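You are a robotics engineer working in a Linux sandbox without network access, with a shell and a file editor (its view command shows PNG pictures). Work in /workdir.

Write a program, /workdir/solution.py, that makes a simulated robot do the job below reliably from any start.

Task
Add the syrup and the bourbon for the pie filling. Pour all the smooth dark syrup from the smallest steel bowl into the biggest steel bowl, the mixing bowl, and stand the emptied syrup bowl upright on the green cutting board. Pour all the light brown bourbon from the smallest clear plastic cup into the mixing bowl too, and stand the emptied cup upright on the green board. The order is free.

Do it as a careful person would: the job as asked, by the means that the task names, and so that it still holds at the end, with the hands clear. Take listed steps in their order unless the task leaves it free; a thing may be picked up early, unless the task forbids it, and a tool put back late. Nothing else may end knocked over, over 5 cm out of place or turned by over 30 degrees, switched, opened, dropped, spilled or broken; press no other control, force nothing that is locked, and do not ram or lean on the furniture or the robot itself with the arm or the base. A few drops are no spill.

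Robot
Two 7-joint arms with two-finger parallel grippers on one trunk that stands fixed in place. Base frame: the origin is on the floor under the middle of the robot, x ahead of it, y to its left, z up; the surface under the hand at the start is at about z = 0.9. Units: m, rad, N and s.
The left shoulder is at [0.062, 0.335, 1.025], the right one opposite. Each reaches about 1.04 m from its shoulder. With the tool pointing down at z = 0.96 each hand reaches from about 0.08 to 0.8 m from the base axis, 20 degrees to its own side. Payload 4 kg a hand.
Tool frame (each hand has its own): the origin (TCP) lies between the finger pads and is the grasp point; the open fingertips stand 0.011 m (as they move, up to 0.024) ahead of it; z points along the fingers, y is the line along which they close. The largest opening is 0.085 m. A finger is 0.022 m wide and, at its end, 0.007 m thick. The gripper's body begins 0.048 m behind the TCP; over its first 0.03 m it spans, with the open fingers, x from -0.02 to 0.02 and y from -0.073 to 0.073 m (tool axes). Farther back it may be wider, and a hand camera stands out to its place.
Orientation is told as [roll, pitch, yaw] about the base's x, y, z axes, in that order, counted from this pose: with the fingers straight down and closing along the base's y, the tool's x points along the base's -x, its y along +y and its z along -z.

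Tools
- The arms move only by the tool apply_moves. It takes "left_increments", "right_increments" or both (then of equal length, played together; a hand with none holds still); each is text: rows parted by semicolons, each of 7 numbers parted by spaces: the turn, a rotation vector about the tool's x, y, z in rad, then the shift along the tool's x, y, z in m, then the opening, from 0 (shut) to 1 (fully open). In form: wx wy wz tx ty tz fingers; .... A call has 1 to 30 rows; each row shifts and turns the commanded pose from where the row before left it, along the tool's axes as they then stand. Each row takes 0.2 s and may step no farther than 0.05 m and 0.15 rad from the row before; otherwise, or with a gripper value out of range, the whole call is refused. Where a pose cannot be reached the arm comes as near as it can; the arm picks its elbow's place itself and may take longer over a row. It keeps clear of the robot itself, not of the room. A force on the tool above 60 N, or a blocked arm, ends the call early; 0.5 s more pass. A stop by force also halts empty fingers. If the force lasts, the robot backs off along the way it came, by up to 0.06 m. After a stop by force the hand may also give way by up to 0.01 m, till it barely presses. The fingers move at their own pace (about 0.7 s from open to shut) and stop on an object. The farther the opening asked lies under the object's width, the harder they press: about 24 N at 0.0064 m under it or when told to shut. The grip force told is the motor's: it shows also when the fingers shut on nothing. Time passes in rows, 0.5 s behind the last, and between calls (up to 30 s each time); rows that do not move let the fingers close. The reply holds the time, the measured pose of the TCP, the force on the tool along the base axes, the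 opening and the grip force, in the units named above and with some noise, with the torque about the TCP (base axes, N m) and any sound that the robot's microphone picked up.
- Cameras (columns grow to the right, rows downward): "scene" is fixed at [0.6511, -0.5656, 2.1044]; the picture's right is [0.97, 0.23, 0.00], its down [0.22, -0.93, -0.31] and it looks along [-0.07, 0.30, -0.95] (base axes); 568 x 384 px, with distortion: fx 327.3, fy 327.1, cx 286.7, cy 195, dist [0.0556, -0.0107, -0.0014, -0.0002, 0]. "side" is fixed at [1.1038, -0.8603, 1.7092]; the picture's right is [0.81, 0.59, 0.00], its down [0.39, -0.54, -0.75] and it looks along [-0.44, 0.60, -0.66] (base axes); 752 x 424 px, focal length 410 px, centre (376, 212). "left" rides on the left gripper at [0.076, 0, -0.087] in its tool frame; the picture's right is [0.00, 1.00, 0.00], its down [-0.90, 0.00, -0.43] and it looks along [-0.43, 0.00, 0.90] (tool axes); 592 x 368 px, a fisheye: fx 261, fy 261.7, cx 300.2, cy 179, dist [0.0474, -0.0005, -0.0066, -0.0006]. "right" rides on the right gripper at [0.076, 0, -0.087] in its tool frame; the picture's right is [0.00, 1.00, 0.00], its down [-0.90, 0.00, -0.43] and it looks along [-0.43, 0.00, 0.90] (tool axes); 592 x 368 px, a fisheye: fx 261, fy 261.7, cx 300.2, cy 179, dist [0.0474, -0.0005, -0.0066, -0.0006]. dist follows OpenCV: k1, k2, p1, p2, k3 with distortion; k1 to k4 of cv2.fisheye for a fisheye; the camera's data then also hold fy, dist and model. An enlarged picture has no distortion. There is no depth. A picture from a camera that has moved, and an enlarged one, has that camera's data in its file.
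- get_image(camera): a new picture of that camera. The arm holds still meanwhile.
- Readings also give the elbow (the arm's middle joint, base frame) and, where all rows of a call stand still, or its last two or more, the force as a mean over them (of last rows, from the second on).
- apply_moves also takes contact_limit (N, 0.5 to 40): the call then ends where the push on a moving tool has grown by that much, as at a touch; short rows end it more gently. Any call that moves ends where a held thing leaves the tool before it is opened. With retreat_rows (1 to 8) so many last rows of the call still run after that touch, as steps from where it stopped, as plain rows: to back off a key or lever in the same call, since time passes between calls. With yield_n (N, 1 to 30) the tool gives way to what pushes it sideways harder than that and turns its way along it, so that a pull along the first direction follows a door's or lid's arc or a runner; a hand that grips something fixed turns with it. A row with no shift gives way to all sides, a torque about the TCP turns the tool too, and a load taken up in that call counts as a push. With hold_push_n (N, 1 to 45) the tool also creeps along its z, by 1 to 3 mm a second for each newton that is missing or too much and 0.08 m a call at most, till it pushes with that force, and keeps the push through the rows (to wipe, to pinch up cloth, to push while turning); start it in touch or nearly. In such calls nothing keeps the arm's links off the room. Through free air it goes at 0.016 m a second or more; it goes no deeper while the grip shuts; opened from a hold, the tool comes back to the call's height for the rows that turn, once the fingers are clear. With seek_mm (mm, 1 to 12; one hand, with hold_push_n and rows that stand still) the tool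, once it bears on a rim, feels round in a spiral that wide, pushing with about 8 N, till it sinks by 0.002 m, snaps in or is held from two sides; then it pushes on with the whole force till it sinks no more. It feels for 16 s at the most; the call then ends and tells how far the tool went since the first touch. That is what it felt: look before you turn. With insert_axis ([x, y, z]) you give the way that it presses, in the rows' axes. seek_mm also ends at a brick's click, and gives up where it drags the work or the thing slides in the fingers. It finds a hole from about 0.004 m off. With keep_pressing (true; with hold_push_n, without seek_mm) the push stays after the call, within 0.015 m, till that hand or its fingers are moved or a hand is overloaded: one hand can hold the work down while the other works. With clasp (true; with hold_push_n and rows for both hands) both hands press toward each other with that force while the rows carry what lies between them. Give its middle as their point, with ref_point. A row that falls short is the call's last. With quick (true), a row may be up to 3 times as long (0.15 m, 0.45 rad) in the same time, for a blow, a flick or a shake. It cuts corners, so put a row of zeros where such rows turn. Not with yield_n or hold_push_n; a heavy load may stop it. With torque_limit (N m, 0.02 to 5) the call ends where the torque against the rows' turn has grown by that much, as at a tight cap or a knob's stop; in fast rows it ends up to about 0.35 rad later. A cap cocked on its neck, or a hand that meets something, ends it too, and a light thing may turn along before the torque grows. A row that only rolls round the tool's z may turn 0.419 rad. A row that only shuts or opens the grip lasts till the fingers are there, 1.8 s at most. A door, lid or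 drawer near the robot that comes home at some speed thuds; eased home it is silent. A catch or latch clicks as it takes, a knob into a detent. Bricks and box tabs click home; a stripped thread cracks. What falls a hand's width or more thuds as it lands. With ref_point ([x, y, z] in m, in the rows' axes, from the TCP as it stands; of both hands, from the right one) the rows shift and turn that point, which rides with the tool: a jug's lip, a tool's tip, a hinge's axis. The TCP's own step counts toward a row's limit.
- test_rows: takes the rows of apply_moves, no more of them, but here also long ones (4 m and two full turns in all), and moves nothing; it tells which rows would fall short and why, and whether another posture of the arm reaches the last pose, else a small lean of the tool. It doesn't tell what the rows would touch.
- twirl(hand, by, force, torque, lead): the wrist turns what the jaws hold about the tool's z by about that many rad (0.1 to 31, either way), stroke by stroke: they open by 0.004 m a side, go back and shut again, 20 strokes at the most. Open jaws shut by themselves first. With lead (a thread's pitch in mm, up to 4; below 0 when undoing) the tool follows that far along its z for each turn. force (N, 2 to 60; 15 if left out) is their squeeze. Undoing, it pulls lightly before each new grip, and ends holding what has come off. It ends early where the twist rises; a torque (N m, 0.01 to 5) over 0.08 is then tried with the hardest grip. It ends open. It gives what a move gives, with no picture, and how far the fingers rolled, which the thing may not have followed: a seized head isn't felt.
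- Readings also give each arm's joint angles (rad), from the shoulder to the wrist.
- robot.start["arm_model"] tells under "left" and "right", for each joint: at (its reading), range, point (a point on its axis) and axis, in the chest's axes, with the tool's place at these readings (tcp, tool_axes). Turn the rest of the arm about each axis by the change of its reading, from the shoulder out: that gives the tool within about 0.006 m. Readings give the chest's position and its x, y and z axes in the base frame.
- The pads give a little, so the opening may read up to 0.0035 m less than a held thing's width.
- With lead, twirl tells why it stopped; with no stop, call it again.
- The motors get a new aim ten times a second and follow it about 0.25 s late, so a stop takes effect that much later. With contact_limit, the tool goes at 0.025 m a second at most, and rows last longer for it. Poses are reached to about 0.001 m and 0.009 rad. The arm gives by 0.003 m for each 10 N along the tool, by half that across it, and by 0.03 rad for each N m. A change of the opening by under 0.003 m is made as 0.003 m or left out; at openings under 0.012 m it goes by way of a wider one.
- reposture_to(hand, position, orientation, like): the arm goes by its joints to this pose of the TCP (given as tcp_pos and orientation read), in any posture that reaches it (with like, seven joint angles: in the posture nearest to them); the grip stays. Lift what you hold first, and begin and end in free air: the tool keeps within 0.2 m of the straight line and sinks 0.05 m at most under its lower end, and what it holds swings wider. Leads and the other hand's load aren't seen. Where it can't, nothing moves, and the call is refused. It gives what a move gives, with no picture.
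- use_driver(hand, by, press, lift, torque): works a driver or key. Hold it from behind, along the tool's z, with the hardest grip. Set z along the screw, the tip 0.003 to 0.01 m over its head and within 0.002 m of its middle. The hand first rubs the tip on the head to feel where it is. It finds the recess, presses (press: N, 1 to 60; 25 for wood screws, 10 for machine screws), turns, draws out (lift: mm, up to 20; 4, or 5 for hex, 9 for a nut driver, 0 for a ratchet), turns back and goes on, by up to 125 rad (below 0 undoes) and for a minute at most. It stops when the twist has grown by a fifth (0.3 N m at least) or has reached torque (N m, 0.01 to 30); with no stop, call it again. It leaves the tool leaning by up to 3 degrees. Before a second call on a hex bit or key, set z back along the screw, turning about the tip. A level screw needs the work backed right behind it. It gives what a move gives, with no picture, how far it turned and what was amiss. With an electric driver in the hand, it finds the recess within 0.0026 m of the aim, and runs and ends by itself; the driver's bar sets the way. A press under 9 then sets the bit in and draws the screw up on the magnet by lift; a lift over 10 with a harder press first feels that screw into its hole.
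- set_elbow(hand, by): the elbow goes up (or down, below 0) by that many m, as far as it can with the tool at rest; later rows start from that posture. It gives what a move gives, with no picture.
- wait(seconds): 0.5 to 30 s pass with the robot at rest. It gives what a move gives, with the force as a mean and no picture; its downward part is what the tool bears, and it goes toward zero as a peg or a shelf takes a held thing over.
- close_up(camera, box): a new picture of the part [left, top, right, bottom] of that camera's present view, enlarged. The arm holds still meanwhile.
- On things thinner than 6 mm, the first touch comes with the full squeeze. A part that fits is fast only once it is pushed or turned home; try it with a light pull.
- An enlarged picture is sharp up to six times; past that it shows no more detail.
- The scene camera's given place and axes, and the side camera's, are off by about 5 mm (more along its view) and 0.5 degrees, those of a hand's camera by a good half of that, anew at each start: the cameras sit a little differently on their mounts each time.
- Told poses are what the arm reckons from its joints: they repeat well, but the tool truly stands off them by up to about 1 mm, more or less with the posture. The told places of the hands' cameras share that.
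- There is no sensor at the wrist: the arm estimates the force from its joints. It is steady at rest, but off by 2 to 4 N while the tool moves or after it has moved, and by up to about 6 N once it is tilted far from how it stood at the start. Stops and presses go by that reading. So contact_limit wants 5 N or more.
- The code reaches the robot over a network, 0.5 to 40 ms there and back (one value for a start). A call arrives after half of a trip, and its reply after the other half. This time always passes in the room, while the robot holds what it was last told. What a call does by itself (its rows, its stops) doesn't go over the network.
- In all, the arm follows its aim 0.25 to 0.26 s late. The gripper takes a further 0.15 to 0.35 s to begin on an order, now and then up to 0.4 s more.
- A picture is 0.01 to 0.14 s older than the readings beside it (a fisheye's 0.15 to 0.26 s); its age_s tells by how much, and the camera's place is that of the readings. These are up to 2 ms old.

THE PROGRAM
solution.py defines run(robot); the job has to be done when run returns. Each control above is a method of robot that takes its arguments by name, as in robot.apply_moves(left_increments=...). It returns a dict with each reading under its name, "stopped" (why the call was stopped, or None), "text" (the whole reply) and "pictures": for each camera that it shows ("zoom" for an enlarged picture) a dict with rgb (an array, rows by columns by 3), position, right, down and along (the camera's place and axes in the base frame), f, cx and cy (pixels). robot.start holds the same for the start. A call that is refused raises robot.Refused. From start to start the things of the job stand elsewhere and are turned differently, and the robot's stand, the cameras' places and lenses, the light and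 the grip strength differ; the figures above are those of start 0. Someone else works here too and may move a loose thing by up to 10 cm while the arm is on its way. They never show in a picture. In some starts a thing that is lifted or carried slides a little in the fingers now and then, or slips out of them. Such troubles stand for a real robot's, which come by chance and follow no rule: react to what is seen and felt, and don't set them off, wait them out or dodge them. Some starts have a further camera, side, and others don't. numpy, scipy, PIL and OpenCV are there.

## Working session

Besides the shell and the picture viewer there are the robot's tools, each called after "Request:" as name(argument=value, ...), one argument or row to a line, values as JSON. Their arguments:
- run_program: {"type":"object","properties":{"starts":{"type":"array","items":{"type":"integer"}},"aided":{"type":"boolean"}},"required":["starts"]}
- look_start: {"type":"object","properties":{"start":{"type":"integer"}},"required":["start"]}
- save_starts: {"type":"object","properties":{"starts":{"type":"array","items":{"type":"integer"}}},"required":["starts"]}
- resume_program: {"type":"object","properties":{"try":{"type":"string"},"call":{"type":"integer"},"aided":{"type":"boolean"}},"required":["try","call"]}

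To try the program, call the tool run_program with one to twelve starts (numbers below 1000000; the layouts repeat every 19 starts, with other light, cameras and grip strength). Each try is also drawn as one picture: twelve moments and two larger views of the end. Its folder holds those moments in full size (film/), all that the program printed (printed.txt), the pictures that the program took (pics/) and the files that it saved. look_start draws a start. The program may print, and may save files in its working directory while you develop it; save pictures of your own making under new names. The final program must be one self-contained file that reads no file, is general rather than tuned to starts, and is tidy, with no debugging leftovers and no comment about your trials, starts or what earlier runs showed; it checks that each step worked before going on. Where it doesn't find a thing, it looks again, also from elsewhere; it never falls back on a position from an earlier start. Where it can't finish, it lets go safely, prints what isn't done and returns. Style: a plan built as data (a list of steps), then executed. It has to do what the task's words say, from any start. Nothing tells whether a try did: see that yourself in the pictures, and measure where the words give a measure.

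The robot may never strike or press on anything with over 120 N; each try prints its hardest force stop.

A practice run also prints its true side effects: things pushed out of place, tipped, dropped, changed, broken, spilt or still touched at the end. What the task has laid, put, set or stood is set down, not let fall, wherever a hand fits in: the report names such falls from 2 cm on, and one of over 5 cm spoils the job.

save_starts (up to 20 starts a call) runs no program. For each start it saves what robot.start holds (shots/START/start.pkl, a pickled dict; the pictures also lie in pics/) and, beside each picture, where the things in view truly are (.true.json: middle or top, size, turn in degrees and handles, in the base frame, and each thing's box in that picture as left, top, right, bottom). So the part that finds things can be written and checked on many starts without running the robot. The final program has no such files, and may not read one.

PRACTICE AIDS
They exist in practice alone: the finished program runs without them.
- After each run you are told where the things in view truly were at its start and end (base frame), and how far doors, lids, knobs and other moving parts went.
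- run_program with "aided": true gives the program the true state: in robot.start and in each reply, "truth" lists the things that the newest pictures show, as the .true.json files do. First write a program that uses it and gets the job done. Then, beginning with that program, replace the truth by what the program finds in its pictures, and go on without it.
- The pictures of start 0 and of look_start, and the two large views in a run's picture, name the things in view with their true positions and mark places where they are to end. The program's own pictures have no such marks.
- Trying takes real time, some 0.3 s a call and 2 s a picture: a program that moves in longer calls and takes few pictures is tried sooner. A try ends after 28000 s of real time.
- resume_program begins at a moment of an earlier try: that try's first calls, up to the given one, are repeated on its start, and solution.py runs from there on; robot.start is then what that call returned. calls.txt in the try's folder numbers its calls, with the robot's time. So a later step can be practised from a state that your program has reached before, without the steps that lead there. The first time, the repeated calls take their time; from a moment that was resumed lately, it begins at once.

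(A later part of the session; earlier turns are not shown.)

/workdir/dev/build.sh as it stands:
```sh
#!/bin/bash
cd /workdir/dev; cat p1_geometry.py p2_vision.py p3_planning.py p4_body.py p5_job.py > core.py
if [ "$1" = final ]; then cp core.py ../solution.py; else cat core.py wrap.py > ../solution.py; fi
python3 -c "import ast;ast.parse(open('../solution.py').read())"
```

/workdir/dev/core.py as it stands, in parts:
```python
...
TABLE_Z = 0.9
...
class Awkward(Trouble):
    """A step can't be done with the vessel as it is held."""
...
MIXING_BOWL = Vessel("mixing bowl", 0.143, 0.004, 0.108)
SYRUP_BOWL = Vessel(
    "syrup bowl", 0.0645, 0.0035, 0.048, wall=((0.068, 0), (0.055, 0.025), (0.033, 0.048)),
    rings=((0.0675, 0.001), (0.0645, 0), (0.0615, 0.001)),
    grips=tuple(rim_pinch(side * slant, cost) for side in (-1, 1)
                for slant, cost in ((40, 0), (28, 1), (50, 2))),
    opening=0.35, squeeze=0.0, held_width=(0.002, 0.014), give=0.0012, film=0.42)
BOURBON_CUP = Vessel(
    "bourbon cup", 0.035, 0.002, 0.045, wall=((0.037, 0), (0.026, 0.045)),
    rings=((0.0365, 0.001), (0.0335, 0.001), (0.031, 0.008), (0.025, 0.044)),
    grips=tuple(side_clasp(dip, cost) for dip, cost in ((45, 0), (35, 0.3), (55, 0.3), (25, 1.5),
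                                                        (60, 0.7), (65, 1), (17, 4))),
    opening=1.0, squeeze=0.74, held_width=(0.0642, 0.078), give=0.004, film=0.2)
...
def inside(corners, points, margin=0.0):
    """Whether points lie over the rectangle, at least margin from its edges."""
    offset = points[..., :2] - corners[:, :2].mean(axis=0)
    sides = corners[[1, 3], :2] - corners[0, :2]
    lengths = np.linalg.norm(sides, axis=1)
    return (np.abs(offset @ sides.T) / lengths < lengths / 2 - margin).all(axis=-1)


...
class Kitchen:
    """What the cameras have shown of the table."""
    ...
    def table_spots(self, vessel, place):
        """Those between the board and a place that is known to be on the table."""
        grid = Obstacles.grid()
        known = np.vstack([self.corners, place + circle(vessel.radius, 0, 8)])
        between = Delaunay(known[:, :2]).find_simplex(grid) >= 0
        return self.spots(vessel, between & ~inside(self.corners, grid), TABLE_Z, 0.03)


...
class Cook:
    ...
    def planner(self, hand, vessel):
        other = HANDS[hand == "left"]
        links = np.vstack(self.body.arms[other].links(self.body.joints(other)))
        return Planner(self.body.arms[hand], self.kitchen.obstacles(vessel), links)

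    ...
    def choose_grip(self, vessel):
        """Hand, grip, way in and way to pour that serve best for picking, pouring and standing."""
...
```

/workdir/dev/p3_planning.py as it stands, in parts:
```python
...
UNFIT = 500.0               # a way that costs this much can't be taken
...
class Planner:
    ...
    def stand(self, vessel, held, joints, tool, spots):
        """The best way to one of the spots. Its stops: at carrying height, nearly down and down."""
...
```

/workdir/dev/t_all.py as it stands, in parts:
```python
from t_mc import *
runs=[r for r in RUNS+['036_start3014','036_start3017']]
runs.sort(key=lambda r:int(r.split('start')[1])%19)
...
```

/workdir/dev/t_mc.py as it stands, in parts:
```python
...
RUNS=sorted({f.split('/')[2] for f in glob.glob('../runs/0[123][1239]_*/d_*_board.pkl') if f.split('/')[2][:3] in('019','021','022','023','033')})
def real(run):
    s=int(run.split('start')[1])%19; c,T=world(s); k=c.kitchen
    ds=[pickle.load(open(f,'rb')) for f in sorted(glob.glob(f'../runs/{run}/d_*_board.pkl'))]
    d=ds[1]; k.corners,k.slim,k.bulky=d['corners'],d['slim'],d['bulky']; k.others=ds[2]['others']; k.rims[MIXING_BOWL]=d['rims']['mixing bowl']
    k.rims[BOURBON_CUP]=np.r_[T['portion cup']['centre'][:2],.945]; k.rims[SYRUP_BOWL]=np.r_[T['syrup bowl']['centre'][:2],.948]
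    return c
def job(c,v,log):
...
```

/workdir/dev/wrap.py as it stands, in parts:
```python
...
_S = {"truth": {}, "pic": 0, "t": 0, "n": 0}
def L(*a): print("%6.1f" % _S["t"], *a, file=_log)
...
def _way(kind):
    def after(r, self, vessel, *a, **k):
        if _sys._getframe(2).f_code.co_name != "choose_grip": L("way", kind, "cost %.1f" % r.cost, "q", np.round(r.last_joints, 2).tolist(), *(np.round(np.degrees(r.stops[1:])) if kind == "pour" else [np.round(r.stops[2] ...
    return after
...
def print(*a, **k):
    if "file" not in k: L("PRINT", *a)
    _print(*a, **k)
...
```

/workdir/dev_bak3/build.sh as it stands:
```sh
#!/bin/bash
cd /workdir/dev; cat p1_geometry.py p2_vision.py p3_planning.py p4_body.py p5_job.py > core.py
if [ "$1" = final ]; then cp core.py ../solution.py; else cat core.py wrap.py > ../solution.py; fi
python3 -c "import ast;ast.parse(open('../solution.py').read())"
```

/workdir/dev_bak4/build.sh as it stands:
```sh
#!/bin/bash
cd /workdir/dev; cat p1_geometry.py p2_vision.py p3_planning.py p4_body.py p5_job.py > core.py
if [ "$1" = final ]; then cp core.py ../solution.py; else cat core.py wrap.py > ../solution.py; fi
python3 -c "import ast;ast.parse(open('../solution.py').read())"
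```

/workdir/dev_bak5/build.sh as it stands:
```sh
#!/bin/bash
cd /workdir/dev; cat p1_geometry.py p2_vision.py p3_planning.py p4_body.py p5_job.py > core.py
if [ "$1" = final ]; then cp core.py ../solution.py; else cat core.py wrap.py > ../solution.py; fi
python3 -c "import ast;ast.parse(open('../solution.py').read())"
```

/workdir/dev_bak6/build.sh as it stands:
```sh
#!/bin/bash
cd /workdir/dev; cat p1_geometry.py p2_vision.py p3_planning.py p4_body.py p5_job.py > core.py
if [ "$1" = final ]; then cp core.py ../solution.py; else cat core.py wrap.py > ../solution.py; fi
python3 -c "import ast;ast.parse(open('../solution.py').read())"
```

```bash
cd /workdir && for r in 022_start43 023_start43 022_start50 023_start50; do echo == $r; grep "others\|PRINT\|grip \|FAKE\|fake" runs/$r/log.txt | cut -c1-250 | head -8; done
```

```text
== 022_start43
  22.7 others [([0.518, 0.246], 0.08), ([0.44, 0.402], 0.084), ([0.408, 0.02], 0.084), ([0.664, 0.112], 0.058), ([0.56, 0.052], 0.058)]
  22.7 FAKE syrup bowl [99.9, 5.3, 0.0]
  22.7 grip syrup bowl left 0 cost 0.1 [ 0.69 -0.04 -0.72] [0.14, 0.63, -0.06, 0.86, 0.14, 0.9, 0.36]
  36.7 others [([0.518, 0.246], 0.08), ([0.44, 0.402], 0.084), ([0.408, 0.02], 0.084), ([0.664, 0.112], 0.058), ([0.56, 0.052], 0.058), ([0.852, 0.272], 0.058)]
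  36.7 PRINT Trouble in the step 'pick up the syrup bowl': the syrup bowl is no longer where it was.
  43.5 others [([0.518, 0.246], 0.08), ([0.44, 0.402], 0.084), ([0.408, 0.02], 0.084), ([0.664, 0.112], 0.058), ([0.56, 0.052], 0.058)]
  43.5 grip syrup bowl left 3 cost 0.1 [ 0.69 -0.05 -0.72] [-0.14, 0.37, -0.14, 1.29, -0.04, 0.73, -0.39]
  56.0 others [([0.518, 0.246], 0.08), ([0.44, 0.402], 0.084), ([0.408, 0.02], 0.084), ([0.664, 0.112], 0.058), ([0.56, 0.052], 0.058)]
== 023_start43
  22.7 others [([0.518, 0.246], 0.08), ([0.44, 0.402], 0.084), ([0.408, 0.02], 0.084), ([0.664, 0.112], 0.058), ([0.56, 0.052], 0.058)]
  22.7 FAKE syrup bowl [99.9, 5.3, 0.0]
  22.7 grip syrup bowl left 0 cost 0.1 [ 0.69 -0.04 -0.72] [0.14, 0.63, -0.06, 0.86, 0.14, 0.9, 0.36]
  36.8 others [([0.518, 0.246], 0.08), ([0.44, 0.402], 0.084), ([0.408, 0.02], 0.084), ([0.664, 0.112], 0.058), ([0.56, 0.052], 0.058), ([0.852, 0.272], 0.058)]
  36.8 PRINT Trouble in the step 'pick up the syrup bowl': the syrup bowl is no longer where it was.
  43.7 others [([0.518, 0.246], 0.08), ([0.44, 0.402], 0.084), ([0.408, 0.02], 0.084), ([0.664, 0.112], 0.058), ([0.56, 0.052], 0.058)]
  43.7 grip syrup bowl left 3 cost 0.1 [ 0.69 -0.05 -0.72] [-0.14, 0.37, -0.14, 1.29, -0.04, 0.73, -0.39]
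  56.2 others [([0.518, 0.246], 0.08), ([0.44, 0.402], 0.084), ([0.408, 0.02], 0.084), ([0.664, 0.112], 0.058), ([0.56, 0.052], 0.058)]
== 022_start50
  24.2 others [([0.406, 0.016], 0.084), ([0.516, 0.244], 0.08), ([0.436, 0.406], 0.088), ([0.558, 0.05], 0.058), ([0.66, 0.112], 0.058), ([0.142, -0.326], 0.058)]
  24.2 FAKE syrup bowl [-32.3, 67.7, 0.0]
  24.2 grip syrup bowl left 0 cost 0.1 [ 0.69 -0.08 -0.72] [-0.23, 0.24, -0.3, 1.47, 0.02, 0.67, 0.58]
  35.8 others [([0.406, 0.016], 0.084), ([0.516, 0.244], 0.08), ([0.436, 0.406], 0.088), ([0.558, 0.05], 0.058), ([0.66, 0.112], 0.058), ([0.142, -0.326], 0.058), ([0.826, 0.27], 0.062)]
  35.8 PRINT Trouble in the step 'pick up the syrup bowl': the syrup bowl is no longer where it was.
  49.9 others [([0.406, 0.016], 0.084), ([0.516, 0.244], 0.08), ([0.436, 0.406], 0.088), ([0.558, 0.05], 0.058), ([0.66, 0.112], 0.058), ([0.142, -0.326], 0.058)]
  49.9 grip syrup bowl left 3 cost 0.1 [ 0.69 -0.04 -0.72] [-0.17, 0.33, -0.15, 1.34, -0.04, 0.71, -0.39]
  59.1 others [([0.406, 0.016], 0.084), ([0.516, 0.244], 0.08), ([0.436, 0.406], 0.088), ([0.558, 0.05], 0.058), ([0.66, 0.112], 0.058), ([0.142, -0.326], 0.058)]
== 023_start50
  18.4 others [([0.406, 0.016], 0.084), ([0.516, 0.244], 0.08), ([0.436, 0.406], 0.088), ([0.558, 0.05], 0.058), ([0.66, 0.112], 0.058)]
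  18.4 FAKE syrup bowl [-32.3, 67.7, 0.0]
  18.4 grip syrup bowl left 0 cost 0.1 [ 0.69 -0.08 -0.72] [-0.23, 0.24, -0.3, 1.47, 0.02, 0.67, 0.58]
  32.9 others [([0.406, 0.016], 0.084), ([0.516, 0.244], 0.08), ([0.436, 0.406], 0.088), ([0.558, 0.05], 0.058), ([0.66, 0.112], 0.058), ([0.826, 0.27], 0.062)]
  32.9 PRINT Trouble in the step 'pick up the syrup bowl': the syrup bowl is no longer where it was.
  40.0 others [([0.406, 0.016], 0.084), ([0.516, 0.244], 0.08), ([0.436, 0.406], 0.088), ([0.558, 0.05], 0.058), ([0.66, 0.112], 0.058)]
  40.0 grip syrup bowl left 3 cost 0.1 [ 0.69 -0.04 -0.72] [-0.17, 0.33, -0.15, 1.34, -0.04, 0.71, -0.39]
  51.7 others [([0.406, 0.016], 0.084), ([0.516, 0.244], 0.08), ([0.436, 0.406], 0.088), ([0.558, 0.05], 0.058), ([0.66, 0.112], 0.058)]
```

```bash
cd /workdir/dev && sed -i "s/k.others=ds\[2\]\['others'\];/k.others=[o for o in ds[2]['others'] if o[0][0]<0.76];/" t_mc.py && cat > t_near.py <<'E'
from t_mc import *
seen=set()
for run in RUNS+['036_start3014']:
    s=int(run.split('start')[1])%19
    if s in seen and run[:3]!='036': continue
    seen.add(s); c=real(run); k=c.kitchen; m=k.rims[MIXING_BOWL]; out=[]
    for v in (SYRUP_BOWL,BOURBON_CUP):
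        if v is BOURBON_CUP: k.rims[SYRUP_BOWL]=np.r_[m[:2]+[-.23,-.125],.962]
        h,g,w,po=c.choose_grip(v); P=c.planner(h,v); held=np.linalg.inv(g.tool); old=k.rims[v]
        try:
            st=P.stand(v,held,po.last_joints,po.stops[0],k.table_spots(v,old)); new=(st.stops[-1]@held)[:3,3]; o='%s%d %s->%s %.0f'%(h[0],v.grips.index(g),(old-m)[:2].round(2),(new-m)[:2].round(2),st.cost)
            if st.cost<UNFIT and v is BOURBON_CUP:
                k.rims[v]=new; c.grips_tried[h,g]+=1; log=[]; job(c,v,log); o+=' then '+' '.join(log)
        except Awkward: o='no room %s'%(old-m)[:2].round(2)
        out.append(o)
    print(s,' || '.join(out),flush=True)
E
(timeout 560 python t_near.py > /tmp/n.txt 2>&1 & timeout 400 python t_mc.py 3 200 > /tmp/mc3.txt 2>&1; wait); sort -n /tmp/n.txt; wc -l /tmp/mc3.txt; grep "FAIL\|TABLE\|Error" /tmp/mc3.txt
```

```text
0 l0 [0.27 0.49]->[0.24 0.46] 0 || l0 [0.33 0.35]->[0.24 0.13] 1 then r5 1/3/1 [-0.22  0.05]
1 l0 [0.37 0.45]->[0.36 0.43] 0 || r2 [0.3  0.27]->[0.24 0.14] 0 then l0 0/3/0 [-0.23  0.05]
2 l0 [0.27 0.59]->[0.24 0.54] 0 || l0 [0.39 0.28]->[0.3  0.14] 0 then l2 0/3/0 [-0.22  0.05]
3 l0 [0.21 0.62]->[0.19 0.57] 0 || r4 [0.27 0.28]->[0.22 0.16] 0 then r5 1/3/1 [-0.22  0.05]
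4 l0 [0.32 0.41]->[0.3  0.38] 0 || r0 [0.45 0.01]->[ 0.31 -0.  ] 0 then r2 0/4/3 [-0.22  0.05]
5 l0 [0.32 0.47]->[0.3  0.44] 0 || r0 [ 0.39 -0.03]->[ 0.27 -0.12] 0 then r5 1/3/0 [-0.22  0.05]
6 l0 [0.29 0.54]->[0.28 0.52] 0 || l0 [0.4  0.34]->[0.27 0.1 ] 0 then l2 1/3/0 [-0.23  0.03]
7 l0 [0.41 0.49]->[0.3  0.17] 0 || r5 [0.26 0.  ]->[ 0.23 -0.  ] 13 then FAIL the bourbon cup is out of reach
8 l0 [0.28 0.51]->[0.26 0.48] 0 || r5 [0.25 0.21]->[0.22 0.18] 1 then r4 1/3/4 [ 0.13 -0.41]
9 l0 [0.24 0.61]->[0.22 0.57] 0 || l0 [0.31 0.22]->[0.27 0.18] 1 then r0 0/4/5 [-0.21  0.06]
10 l0 [0.23 0.55]->[0.21 0.51] 0 || l3 [0.43 0.2 ]->[0.3  0.01] 2 then r5 1/3/1 [-0.22  0.05]
11 l0 [0.21 0.56]->[0.2  0.53] 0 || r0 [0.41 0.2 ]->[0.31 0.12] 0 then r2 0/3/2 [-0.21  0.06]
12 l0 [0.31 0.47]->[0.29 0.45] 0 || r1 [0.47 0.02]->[ 0.28 -0.14] 0 then r4 1/3/1 [-0.21  0.06]
12 l0 [0.31 0.48]->[0.29 0.45] 0 || r1 [0.47 0.03]->[ 0.29 -0.1 ] 0 then r5 1/3/0 [-0.22  0.05]
13 l0 [0.35 0.47]->[0.32 0.43] 0 || r2 [0.33 0.04]->[0.28 0.02] 0 then r4 1/3/1 [-0.21  0.06]
14 l0 [0.41 0.46]->[0.38 0.43] 0 || l0 [0.38 0.29]->[0.29 0.17] 0 then l2 0/3/0 [-0.23  0.04]
15 l0 [0.36 0.59]->[0.31 0.52] 0 || r0 [0.42 0.09]->[0.32 0.04] 0 then l3 3/3/1 [-0.25  0.01]
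16 l0 [0.23 0.49]->[0.21 0.47] 1 || r1 [0.4  0.07]->[0.32 0.02] 0 then r2 0/3/2 [-0.24  0.06]
17 l0 [0.35 0.53]->[0.32 0.49] 0 || l3 [0.45 0.22]->[0.34 0.13] 1 then l1 0/5/1 [-0.23  0.02]
18 l0 [0.39 0.45]->[0.36 0.41] 0 || r2 [ 0.34 -0.09]->[ 0.26 -0.13] 0 then r5 1/3/1 [-0.23  0.05]
28 /tmp/mc3.txt
```

```bash
cd /workdir/dev && python - <<'E'
def sub(p,a,b):
    s=open(p).read(); assert s.count(a)==1,(p,a,s.count(a)); open(p,'w').write(s.replace(a,b))
sub('p4_body.py','between & ~inside(self.corners, grid), TABLE_Z, 0.03)','between & ~inside(self.corners, grid, -0.02), TABLE_Z, 0.03)')
E
cat > wrap4.py <<'E'


# ======== practice: pretend that the board can't be reached with the cup's first hold
_bs = Kitchen.board_spots
def _board_spots(self, vessel):
    cook = _S["cook"]
    if cook.hold and cook.hold.vessel is BOURBON_CUP:
        _S.setdefault("first", cook.hold)
        if cook.hold is _S["first"]:
            L("FAKE no board"); raise Awkward("pretended: no place on the board")
    return _bs(self, vessel)
Kitchen.board_spots = _board_spots
E
sed -i 's/if _sys._getframe(2).f_code.co_name != "choose_grip": L("way"/if _sys._getframe(2).f_code.co_name not in ("choose_grip", "leave_room"): L("way"/' wrap.py
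./build.sh log && cat wrap4.py >> ../solution.py && awk 'length>100' core.py; python -m pyflakes core.py 2>&1 | head; (nohup python t_mc.py 4 150 > /tmp/mc4.txt 2>&1 &)
```

```text
python3.13: No module named pyflakes
```

Request:
run_program(
  starts=[3014,4,16,17],
  aided=true,
)

```text
start 3014: the program ran to its end; ended at 281 s after 164 calls; force stops 0; side effects: none; picture: runs/037_start3014/film.png
truly, at the start (base frame, m): syrup bowl middle [0.834, 0.28, 0.924], turned -33.0 degrees; mixing bowl middle [0.525, -0.198, 0.969], turned 90.0 degrees; green cutting board top [0.467, -0.364, 0.914], turned 90.0 degrees; portion cup middle [0.997, -0.172, 0.923], turned -143.0 degrees; chocolate chip bowl middle [0.438, 0.404, 0.929], turned 90.0 degrees; side towel middle [0.275, 0.351, 0.919], its own corners [[0.189, 0.233, 0.932], [0.226, 0.248, 0.925], [0.308, 0.246, 0.932], [0.302, 0.242, 0.927]], 15% lying open; pecan bowl middle [0.52, 0.245, 0.926], turned 90.0 degrees; egg yolk middle [0.397, 0.041, 0.909]; egg bowl middle [0.408, 0.02, 0.929], turned 90.0 degrees; egg yolk middle [0.432, 0.02, 0.909]; sugar cup middle [0.56, 0.052, 0.938], turned 90.0 degrees; egg yolk middle [0.396, 0.0, 0.909]; butter cup middle [0.663, 0.113, 0.938], turned 90.0 degrees; cutting board middle [0.467, -0.364, 0.908], turned 92.0 degrees; non-slip mat middle [0.514, -0.335, 0.901], turned 91.0 degrees
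truly, at the end (base frame, m): syrup bowl middle [0.284, -0.144, 0.939], turned -141.0 degrees; mixing bowl middle [0.525, -0.198, 0.969], turned 90.0 degrees; portion cup middle [0.316, -0.307, 0.938], turned 0.0 degrees; rubber spatula middle [0.472, -0.599, 0.92], turned 2.0 degrees; balloon whisk middle [0.479, -0.483, 0.942], turned -2.0 degrees; pastry shell middle [0.517, -0.887, 0.927], turned 90.0 degrees; tart dish middle [0.517, -0.887, 0.922], turned 90.0 degrees; sheet pan middle [0.517, -0.905, 0.913], turned 87.0 degrees
Trouble in the step 'stand the bourbon cup on the board': pretended: no place on the board.
The job is done.

start 4: the program ran to its end; ended at 297 s after 168 calls; force stops 0; side effects: none; picture: runs/037_start4/film.png
truly, at the start (base frame, m): syrup bowl middle [0.796, 0.112, 0.924], turned -47.0 degrees; mixing bowl middle [0.475, -0.298, 0.969], turned 90.0 degrees; green cutting board top [0.417, -0.464, 0.914], turned 90.0 degrees; portion cup middle [0.931, -0.287, 0.923], turned 63.0 degrees; chocolate chip bowl middle [0.388, 0.304, 0.929], turned 90.0 degrees; side towel middle [0.225, 0.251, 0.919], its own corners [[0.139, 0.133, 0.932], [0.177, 0.148, 0.925], [0.258, 0.146, 0.932], [0.252, 0.142, 0.927]], 15% lying open; pecan bowl middle [0.47, 0.145, 0.926], turned 90.0 degrees; egg bowl middle [0.358, -0.08, 0.929], turned 90.0 degrees; egg yolk middle [0.346, -0.1, 0.909]; egg yolk middle [0.382, -0.08, 0.909]; egg yolk middle [0.347, -0.059, 0.909]; cutting board middle [0.417, -0.464, 0.908], turned 92.0 degrees; butter cup middle [0.613, 0.013, 0.938], turned 90.0 degrees
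truly, at the end (base frame, m): syrup bowl middle [0.234, -0.237, 0.939], turned -125.0 degrees; mixing bowl middle [0.475, -0.298, 0.969], turned 90.0 degrees; green cutting board top [0.417, -0.464, 0.914], turned 90.0 degrees; portion cup middle [0.317, -0.452, 0.938], turned 109.0 degrees; balloon whisk middle [0.429, -0.583, 0.942], turned -2.0 degrees; rubber spatula middle [0.422, -0.699, 0.92], turned 2.0 degrees; pastry shell middle [0.467, -0.987, 0.927], turned 90.0 degrees; tart dish middle [0.467, -0.987, 0.922], turned 90.0 degrees
Trouble in the step 'stand the bourbon cup on the board': pretended: no place on the board.
The job is done.

start 16: the program ran to its end; ended at 281 s after 161 calls; force stops 0; side effects: none; picture: runs/037_start16/film.png
truly, at the start (base frame, m): syrup bowl middle [0.801, 0.197, 0.924], turned 47.0 degrees; mixing bowl middle [0.575, -0.298, 0.969], turned 90.0 degrees; green cutting board top [0.517, -0.464, 0.914], turned 90.0 degrees; portion cup middle [0.98, -0.231, 0.923], turned -37.0 degrees; side towel middle [0.325, 0.251, 0.919], its own corners [[0.239, 0.133, 0.932], [0.277, 0.148, 0.925], [0.358, 0.146, 0.932], [0.352, 0.141, 0.927]], 15% lying open; chocolate chip bowl middle [0.488, 0.304, 0.929], turned 90.0 degrees; pecan bowl middle [0.57, 0.145, 0.926], turned 90.0 degrees; egg bowl middle [0.458, -0.08, 0.929], turned 90.0 degrees; egg yolk middle [0.446, -0.1, 0.909]; egg yolk middle [0.447, -0.059, 0.909]; egg yolk middle [0.482, -0.08, 0.909]
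truly, at the end (base frame, m): syrup bowl middle [0.379, -0.459, 0.939], turned 23.0 degrees; mixing bowl middle [0.575, -0.298, 0.969], turned 90.0 degrees; green cutting board top [0.517, -0.464, 0.914], turned 90.0 degrees; portion cup middle [0.348, -0.252, 0.938], turned -114.0 degrees; balloon whisk middle [0.529, -0.583, 0.942], turned -2.0 degrees; rubber spatula middle [0.522, -0.699, 0.92], turned 2.0 degrees
Trouble in the step 'stand the bourbon cup on the board': pretended: no place on the board.
The job is done.

start 17: the program ran to its end; ended at 283 s after 163 calls; force stops 0; side effects: none; picture: runs/037_start17/film.png
truly, at the start (base frame, m): syrup bowl middle [0.83, 0.231, 0.924], turned 25.0 degrees; mixing bowl middle [0.475, -0.298, 0.969], turned 90.0 degrees; green cutting board top [0.417, -0.464, 0.914], turned 90.0 degrees; portion cup middle [0.932, -0.086, 0.923], turned 176.0 degrees; chocolate chip bowl middle [0.388, 0.304, 0.929], turned 90.0 degrees; side towel middle [0.225, 0.251, 0.919], its own corners [[0.139, 0.133, 0.932], [0.177, 0.148, 0.925], [0.258, 0.146, 0.932], [0.252, 0.142, 0.927]], 15% lying open; pecan bowl middle [0.47, 0.145, 0.926], turned 90.0 degrees; egg bowl middle [0.358, -0.08, 0.929], turned 90.0 degrees; egg yolk middle [0.346, -0.1, 0.909]; egg yolk middle [0.382, -0.08, 0.909]; egg yolk middle [0.347, -0.059, 0.909]; sugar cup middle [0.51, -0.048, 0.938], turned 90.0 degrees; butter cup middle [0.613, 0.013, 0.938], turned 90.0 degrees
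truly, at the end (base frame, m): syrup bowl middle [0.243, -0.231, 0.939], turned -69.0 degrees; mixing bowl middle [0.475, -0.298, 0.969], turned 90.0 degrees; green cutting board top [0.417, -0.464, 0.914], turned 90.0 degrees; portion cup middle [0.388, -0.499, 0.938], turned -153.0 degrees; balloon whisk middle [0.429, -0.583, 0.942], turned -2.0 degrees; rubber spatula middle [0.422, -0.699, 0.92], turned 2.0 degrees; pastry shell middle [0.467, -0.987, 0.927], turned 90.0 degrees; tart dish middle [0.467, -0.987, 0.922], turned 90.0 degrees
Trouble in the step 'stand the bourbon cup on the board': pretended: no place on the board.
The job is done.
```

```bash
cd /workdir && dev/build.sh final && cp solution.py /tmp/solution_v4.py; for s in 3014 4 16 17; do echo == $s; grep "way stand\|grip \|FAKE\|TRUTH\|fingers .*portion\|drift\|elbow\|NOT" runs/037_start$s/log.txt | cut -c1-200; done; wc -l /tmp/mc4.txt; grep "FAIL\|TABLE\|Error" /tmp/mc4.txt
```

```text
== 3014
  18.4 grip bourbon cup right 1 cost 5.9 [ 0.81  0.14 -0.57] [0.12, 0.75, -0.11, 0.78, 0.11, 0.65, -0.04]
  18.4 grip syrup bowl left 0 cost 0.2 [ 0.65 -0.23 -0.72] [-0.29, 0.36, -0.41, 1.33, -0.1, 0.74, 0.87]
  50.7   TRUTH moved syrup bowl [0.834, 0.28, 0.924] -> [0.826, 0.278, 0.925] 1
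  91.6 way stand cost 1.2 q [-0.41, 0.55, -1.4, 1.47, -0.19, 1.31, 1.8] [ 0.261 -0.089  0.956] [-0.38 -0.58 -0.72]
 120.9 grip bourbon cup right 1 cost 5.9 [ 0.81  0.14 -0.57] [0.12, 0.75, -0.11, 0.78, 0.11, 0.65, -0.04]
 142.6 fingers 81 right 0.74 w 0.0663 force 6.4 tcp [0.9991, -0.1715, 0.9343] [('portion cup', [0.997, -0.172, 0.923], 0)]
 161.9 fingers 89 right 0.704 w 0.0651 force 12.4 tcp [0.5527, -0.238, 1.0909] [('portion cup', [0.553, -0.239, 1.08], 0)]
 184.1 FAKE no board
 188.0 FAKE no board
 188.0 way stand cost 0.2 q [-0.84, 0.94, -1.13, 0.74, -0.04, 1.39, 1.17] [ 0.814 -0.357  0.934] [ 0.43  0.69 -0.58]
 203.6 fingers 115 right 1.0 w 0.0852 force 0.2 tcp [0.8137, -0.3569, 0.9345] [('portion cup', [0.813, -0.358, 0.923], 0)]
 214.7 grip bourbon cup right 2 cost 0.4 [ 0.57 -0.02 -0.82] [-0.08, 0.49, -0.08, 0.99, 0.04, 1.05, -0.01]
 238.5 fingers 139 right 0.74 w 0.0669 force 9.4 tcp [0.8142, -0.3582, 0.935] [('portion cup', [0.813, -0.358, 0.923], 0)]
 246.4 way stand cost 1.8 q [-1.3, 0.16, -0.76, 1.51, -0.38, 1.88, 2.17] [ 0.316 -0.305  0.949] [-0.06  0.57 -0.82]
 266.6 fingers 154 right 1.0 w 0.0849 force 0.0 tcp [0.3159, -0.305, 0.9493] [('portion cup', [0.316, -0.307, 0.938], 0)]
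== 4
  27.8 grip bourbon cup right 1 cost 0.4 [ 0.81  0.15 -0.57] [-0.23, 0.55, -0.32, 1.16, -0.03, 0.5, 0.24]
  27.8 grip syrup bowl left 0 cost 0.4 [ 0.38 -0.58 -0.72] [-0.4, 0.59, -0.73, 1.06, -0.19, 1.09, 1.42]
  63.5   TRUTH moved syrup bowl [0.796, 0.112, 0.924] -> [0.793, 0.114, 0.925] 2
 104.2 way stand cost 1.1 q [0.02, 0.63, -1.27, 1.27, -0.1, 1.32, 1.72] [ 0.218 -0.181  0.957] [-0.46 -0.52 -0.72]
 139.4 grip bourbon cup right 1 cost 0.4 [ 0.81  0.15 -0.57] [-0.23, 0.55, -0.32, 1.16, -0.03, 0.5, 0.24]
 159.6 fingers 86 right 0.74 w 0.066 force 6.3 tcp [0.9348, -0.2852, 0.9337] [('portion cup', [0.932, -0.286, 0.923], 0)]
 197.8 FAKE no board
 201.6 FAKE no board
 201.6 way stand cost 0.3 q [-1.2, 0.75, -1.21, 1.22, -0.09, 0.98, 1.03] [ 0.746 -0.41   0.934] [ 0.64  0.51 -0.58]
 213.3 fingers 115 right 0.704 w 0.0644 force 12.4 tcp [0.7446, -0.4108, 0.9739] [('portion cup', [0.74, -0.41, 0.967], 9)]
 220.4 fingers 120 right 1.0 w 0.0851 force 0.1 tcp [0.746, -0.4109, 0.9339] [('portion cup', [0.741, -0.408, 0.923], 0)]
 231.0 grip bourbon cup right 0 cost 0.5 [ 0.59  0.39 -0.71] [-0.91, 0.52, -0.7, 1.17, -0.32, 1.08, 1.03]
 257.4 fingers 144 right 0.74 w 0.0667 force 10.7 tcp [0.7434, -0.4066, 0.935] [('portion cup', [0.741, -0.408, 0.923], 0)]
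 265.2 way stand cost 1.3 q [-2.08, 0.18, -0.8, 1.61, -0.54, 1.83, 2.09] [ 0.318 -0.45   0.949] [ 0.46  0.54 -0.7 ]
 282.5 fingers 158 right 1.0 w 0.0851 force 0.1 tcp [0.3185, -0.4501, 0.9485] [('portion cup', [0.317, -0.452, 0.938], 0)]
== 16
  22.9 grip bourbon cup right 1 cost 1.4 [ 0.82 -0.02 -0.57] [0.22, 0.67, 0.09, 0.92, 0.21, 0.62, -0.32]
  22.9 grip syrup bowl left 0 cost 0.5 [ 0.36 -0.59 -0.72] [-0.57, 0.66, -0.81, 0.98, -0.18, 1.23, 1.54]
  59.2   TRUTH moved syrup bowl [0.801, 0.197, 0.924] -> [0.796, 0.196, 0.925] 1
 100.2 way stand cost 0.2 q [0.85, 0.57, -0.54, 1.03, 0.15, 0.85, 0.7] [ 0.323 -0.44   0.957] [ 0.08 -0.69 -0.72]
 126.8 grip bourbon cup right 1 cost 1.4 [ 0.81 -0.14 -0.57] [0.35, 0.72, 0.22, 0.83, 0.31, 0.72, -0.56]
 149.5 fingers 81 right 0.74 w 0.066 force 7.0 tcp [0.9833, -0.2309, 0.9345] [('portion cup', [0.981, -0.231, 0.923], 0)]
 186.3 FAKE no board
 190.2 FAKE no board
 190.2 way stand cost 0.3 q [0.74, 0.77, 0.62, 0.81, 0.42, 1.15, -1.13] [ 0.882 -0.246  0.934] [ 0.64 -0.51 -0.57]
 206.4 fingers 112 right 1.0 w 0.0851 force 0.0 tcp [0.8833, -0.2454, 0.9345] [('portion cup', [0.881, -0.244, 0.923], 0)]
 216.9 grip bourbon cup right 2 cost 0.4 [ 0.57 -0.1  -0.82] [0.24, 0.61, 0.06, 0.78, 0.19, 1.18, -0.39]
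 241.3 fingers 136 right 0.74 w 0.0664 force 8.5 tcp [0.8856, -0.2452, 0.9345] [('portion cup', [0.881, -0.245, 0.923], 0)]
 249.6 way stand cost 1.1 q [1.2, 0.03, 0.15, 1.6, 0.53, 1.79, -2.04] [ 0.35  -0.255  0.949] [ 0.3  -0.49 -0.82]
 268.6 fingers 151 right 1.0 w 0.0851 force 0.0 tcp [0.3501, -0.2548, 0.9493] [('portion cup', [0.348, -0.252, 0.938], 0)]
== 17
  21.8 grip bourbon cup right 1 cost 0.4 [ 0.79  0.23 -0.57] [0.22, 0.63, -0.1, 1.01, 0.1, 0.55, -0.05]
  21.8 grip syrup bowl left 0 cost 0.1 [ 0.69 -0.09 -0.72] [0.18, 0.35, -0.09, 1.31, 0.18, 0.73, 0.29]
  56.1   TRUTH moved syrup bowl [0.83, 0.231, 0.924] -> [0.827, 0.231, 0.925] 2
  97.4 way stand cost 1.4 q [-0.44, 0.38, -1.72, 1.72, -0.07, 0.82, 1.17] [ 0.197 -0.194  0.956] [-0.15 -0.68 -0.72]
 125.3 grip bourbon cup right 1 cost 0.4 [ 0.79  0.23 -0.57] [0.22, 0.63, -0.1, 1.01, 0.1, 0.55, -0.05]
 148.0 fingers 81 right 0.74 w 0.066 force 11.0 tcp [0.9354, -0.0833, 0.9342] [('portion cup', [0.933, -0.085, 0.923], 0)]
 186.6 FAKE no board
 190.3 FAKE no board
 190.3 way stand cost 0.3 q [-0.94, 0.9, -1.36, 1.05, 0.2, 1.04, 0.87] [ 0.793 -0.306  0.934] [ 0.56  0.6  -0.57]
 206.9 fingers 113 right 1.0 w 0.0852 force 0.0 tcp [0.7932, -0.3051, 0.934] [('portion cup', [0.791, -0.308, 0.923], 0)]
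 217.1 grip bourbon cup right 0 cost 0.3 [ 0.58  0.4  -0.71] [-0.61, 0.53, -0.59, 1.12, -0.28, 0.98, 0.86]
 241.9   TRUTH moved portion cup [0.791, -0.308, 0.923] -> [0.79, -0.305, 0.923] 0
 242.9 fingers 137 right 0.74 w 0.0663 force 11.3 tcp [0.7922, -0.3043, 0.9341] [('portion cup', [0.79, -0.305, 0.923], 0)]
 250.8 way stand cost 3.7 q [-1.98, 0.12, -0.71, 1.65, -0.66, 1.64, 1.88] [ 0.389 -0.498  0.948] [ 0.59  0.38 -0.71]
 268.7 fingers 152 right 1.0 w 0.0852 force 0.1 tcp [0.3897, -0.4981, 0.9483] [('portion cup', [0.388, -0.499, 0.938], 0)]
79 /tmp/mc4.txt
```

View /workdir/runs/037_start3014/film.png

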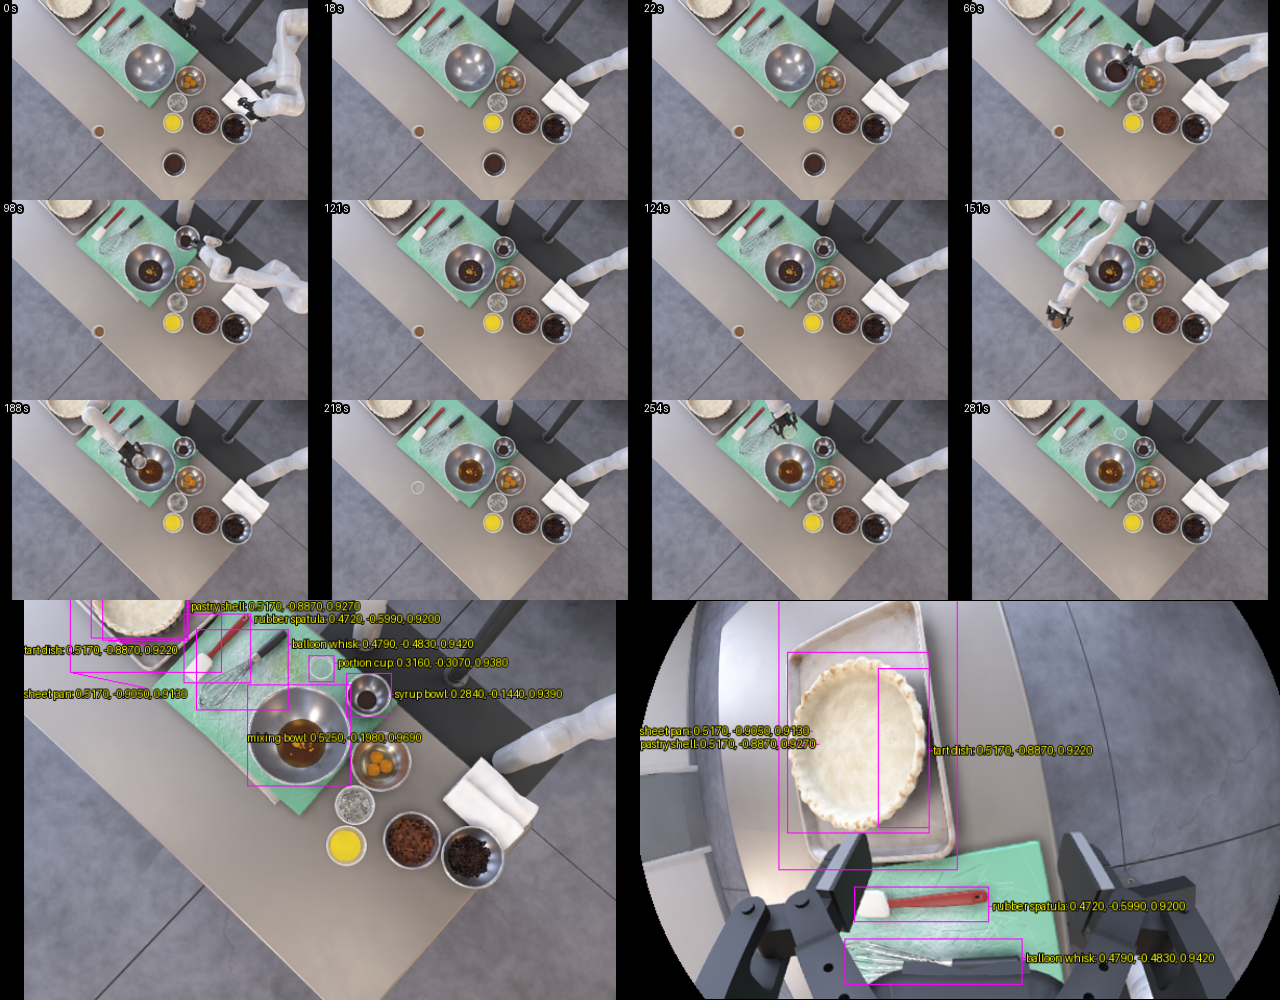

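```bash
pkill -f t_mc.py; cd /workdir && cmp solution.py dev/core.py && wc -l solution.py /tmp/mc4.txt && grep -c "FAIL\|TABLE\|Error" /tmp/mc4.txt; diff /tmp/solution_v3.py solution.py
```

```text
 1451 solution.py
   80 /tmp/mc4.txt
 1531 total
0
11a12
> from functools import partial
17a19
> from scipy.spatial import Delaunay
710,711c712
<         x, y, room = spots[spot].T
<         middles = np.c_[x, y, np.full(len(x), BOARD_Z + vessel.height)]
---
>         middles, floor = spots[spot, :3] + vessel.height * Z, spots[0, 2]
716c717
<         going, landed = self.weigh(joints, paths, vessel, held, BOARD_Z)
---
>         going, landed = self.weigh(joints, paths, vessel, held, floor)
718c719
<                                    floor=BOARD_Z)
---
>                                    floor=floor)
720c721
<         cost += shortfall(room, 0.035, 0.01)
---
>         cost += spots[spot, 3]
882c883,884
< BOARD_MARGIN = 0.03         # kept free between a vessel's foot and the board's edge
---
> EDGE_MARGIN = 0.03          # kept free between a vessel's foot and an edge
> NO_TOLLS = np.zeros((1, 3))
895a898
>         self.tolls = NO_TOLLS   # rows of x, y and the cost of taking the board's room there
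902c905
<         return bool(inside(self.corners, self.rims[vessel], vessel.wall[-1][0] + BOARD_MARGIN / 2))
---
>         return bool(inside(self.corners, self.rims[vessel], vessel.wall[-1][0] + EDGE_MARGIN / 2))
987a991
>         """Green that shows only within the known outline is the same board, partly hidden."""
991c995,997
<                 self.corners, self.covered = corners, None
---
>                 if self.corners is None or not inside(self.corners, corners, -0.02).all():
>                     self.corners = corners
>                 self.covered = None
1020,1021c1026,1027
<     def spots(self, vessel):
<         """Rows of x, y and spare room for the roomiest places on the board."""
---
>     def spots(self, vessel, area, floor, spacing):
>         """Rows of x, y, z and cost for the roomiest places in an area of the obstacles' grid."""
1023,1024c1029,1030
<         edge = cv2.distanceTransform(inside(self.corners, grid).astype(np.uint8), cv2.DIST_L2, 5)
<         to_edge = edge * Obstacles.CELL - BOARD_MARGIN - vessel.wall[-1][0]
---
>         edge = cv2.distanceTransform(area.astype(np.uint8), cv2.DIST_L2, 5)
>         to_edge = edge * Obstacles.CELL - EDGE_MARGIN - vessel.wall[-1][0]
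1030,1031c1036,1037
<             spots.append([*grid[cell], room[cell]])
<             left[apart(grid, grid[cell]) < 0.022] = 0
---
>             spots.append([*grid[cell], floor, shortfall(room[cell], 0.035, 0.01)])
>             left[apart(grid, grid[cell]) < spacing] = 0
1033c1039
<             raise Trouble(f"there is no room for the {vessel.name} on the board")
---
>             raise Awkward(f"there is no room to stand the {vessel.name}")
1035a1042,1053
>     def board_spots(self, vessel):
>         spots = self.spots(vessel, inside(self.corners, Obstacles.grid()), BOARD_Z, 0.022)
>         spots[:, 3] += self.tolls[apart(spots[:, None], self.tolls).argmin(axis=1), 2]
>         return spots
> 
>     def table_spots(self, vessel, place):
>         """Those between the board and a place that is known to be on the table."""
>         grid = Obstacles.grid()
>         known = np.vstack([self.corners, place + circle(vessel.radius, 0, 8)])
>         between = Delaunay(known[:, :2]).find_simplex(grid) >= 0
>         return self.spots(vessel, between & ~inside(self.corners, grid, -0.02), TABLE_Z, 0.03)
> 
1162,1163c1180,1181
<     def put_on_board(self):
<         """Stands the held vessel on a place that is still free when the hand is over it."""
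---
>     def put_down(self, spots_for):
>         """Stands the held vessel on one of these spots that is still free with the hand over it."""
1172c1190
<             way = planner.stand(vessel, hold.held, joints, body.tool(hand), kitchen.spots(vessel))
---
>             way = planner.stand(vessel, hold.held, joints, body.tool(hand), spots_for(vessel))
1177c1195
<         raise Awkward(f"no free place on the board is in reach for the {vessel.name}")
---
>         raise Awkward(f"no free place is in reach for the {vessel.name}")
1187,1192c1205,1214
<         """Stands the held vessel on the board, or in its old place if it slid while over that."""
<         hold = self.hold
<         way_back = apart((self.body.tool(hold.hand) @ hold.held)[:3, 3], hold.origin[:3, 3])
<         if not hold.slid or way_back > 0.15:
<             with suppress(Awkward):
<                 return self.put_on_board()
---
>         """Stands the held vessel on the board, else near it, where more grips reach it.
> 
>         It goes back to its old place if neither can be done, or if it slid while still over that.
>         """
>         hold, kitchen = self.hold, self.kitchen
>         old_place = hold.origin[:3, 3]
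>         if not hold.slid or apart((self.body.tool(hold.hand) @ hold.held)[:3, 3], old_place) > 0.15:
>             for spots_for in (kitchen.board_spots, partial(kitchen.table_spots, place=old_place)):
>                 with suppress(Awkward):
>                     return self.put_down(spots_for)
1240c1262
<         """The hand, grip and way in that serve best for picking, pouring and standing."""
---
>         """Hand, grip, way in and way to pour that serve best for picking, pouring and standing."""
1245c1267
<         spots, best, least = self.kitchen.spots(vessel), None, np.inf
---
>         spots, best, least = self.kitchen.board_spots(vessel), None, np.inf
1254c1276
<                 best, least = (hand, grip, pick), cost
---
>                 best, least = (hand, grip, pick, pour), cost
1257d1278
<         self.grips_tried[best[:2]] += 1
1259a1281,1293
>     def leave_room(self, vessel, later):
>         """Puts a toll on the spots where the vessel would make the later one hard to stand."""
>         kitchen, tolls = self.kitchen, []
>         hand, grip, _, pour = self.choose_grip(later)
>         held, place = np.linalg.inv(grip.tool), kitchen.rims[vessel]
>         for spot in kitchen.board_spots(vessel):
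>             kitchen.rims[vessel], cost = spot[:3] + vessel.height * Z, UNFIT
>             with suppress(Awkward):
>                 cost = self.planner(hand, later).stand(later, held, pour.last_joints, pour.stops[0],
>                                                        kitchen.board_spots(later)).cost
>             tolls.append([*spot[:2], np.clip(cost - 3, 0, 25)])
>         kitchen.rims[vessel], kitchen.tolls = place, np.array(tolls)
> 
1284c1318,1324
<         hand, grip, way = self.choose_grip(vessel)
---
>         self.kitchen.tolls = NO_TOLLS
>         for later in self.kitchen.rims.keys() - {vessel, MIXING_BOWL}:
>             if "stood" not in self.facts[later]:
>                 with suppress(Trouble):
>                     self.leave_room(vessel, later)
>         hand, grip, way, _ = self.choose_grip(vessel)
>         self.grips_tried[hand, grip] += 1
1341c1381
<         self.put_on_board()
---
>         self.put_down(self.kitchen.board_spots)
```

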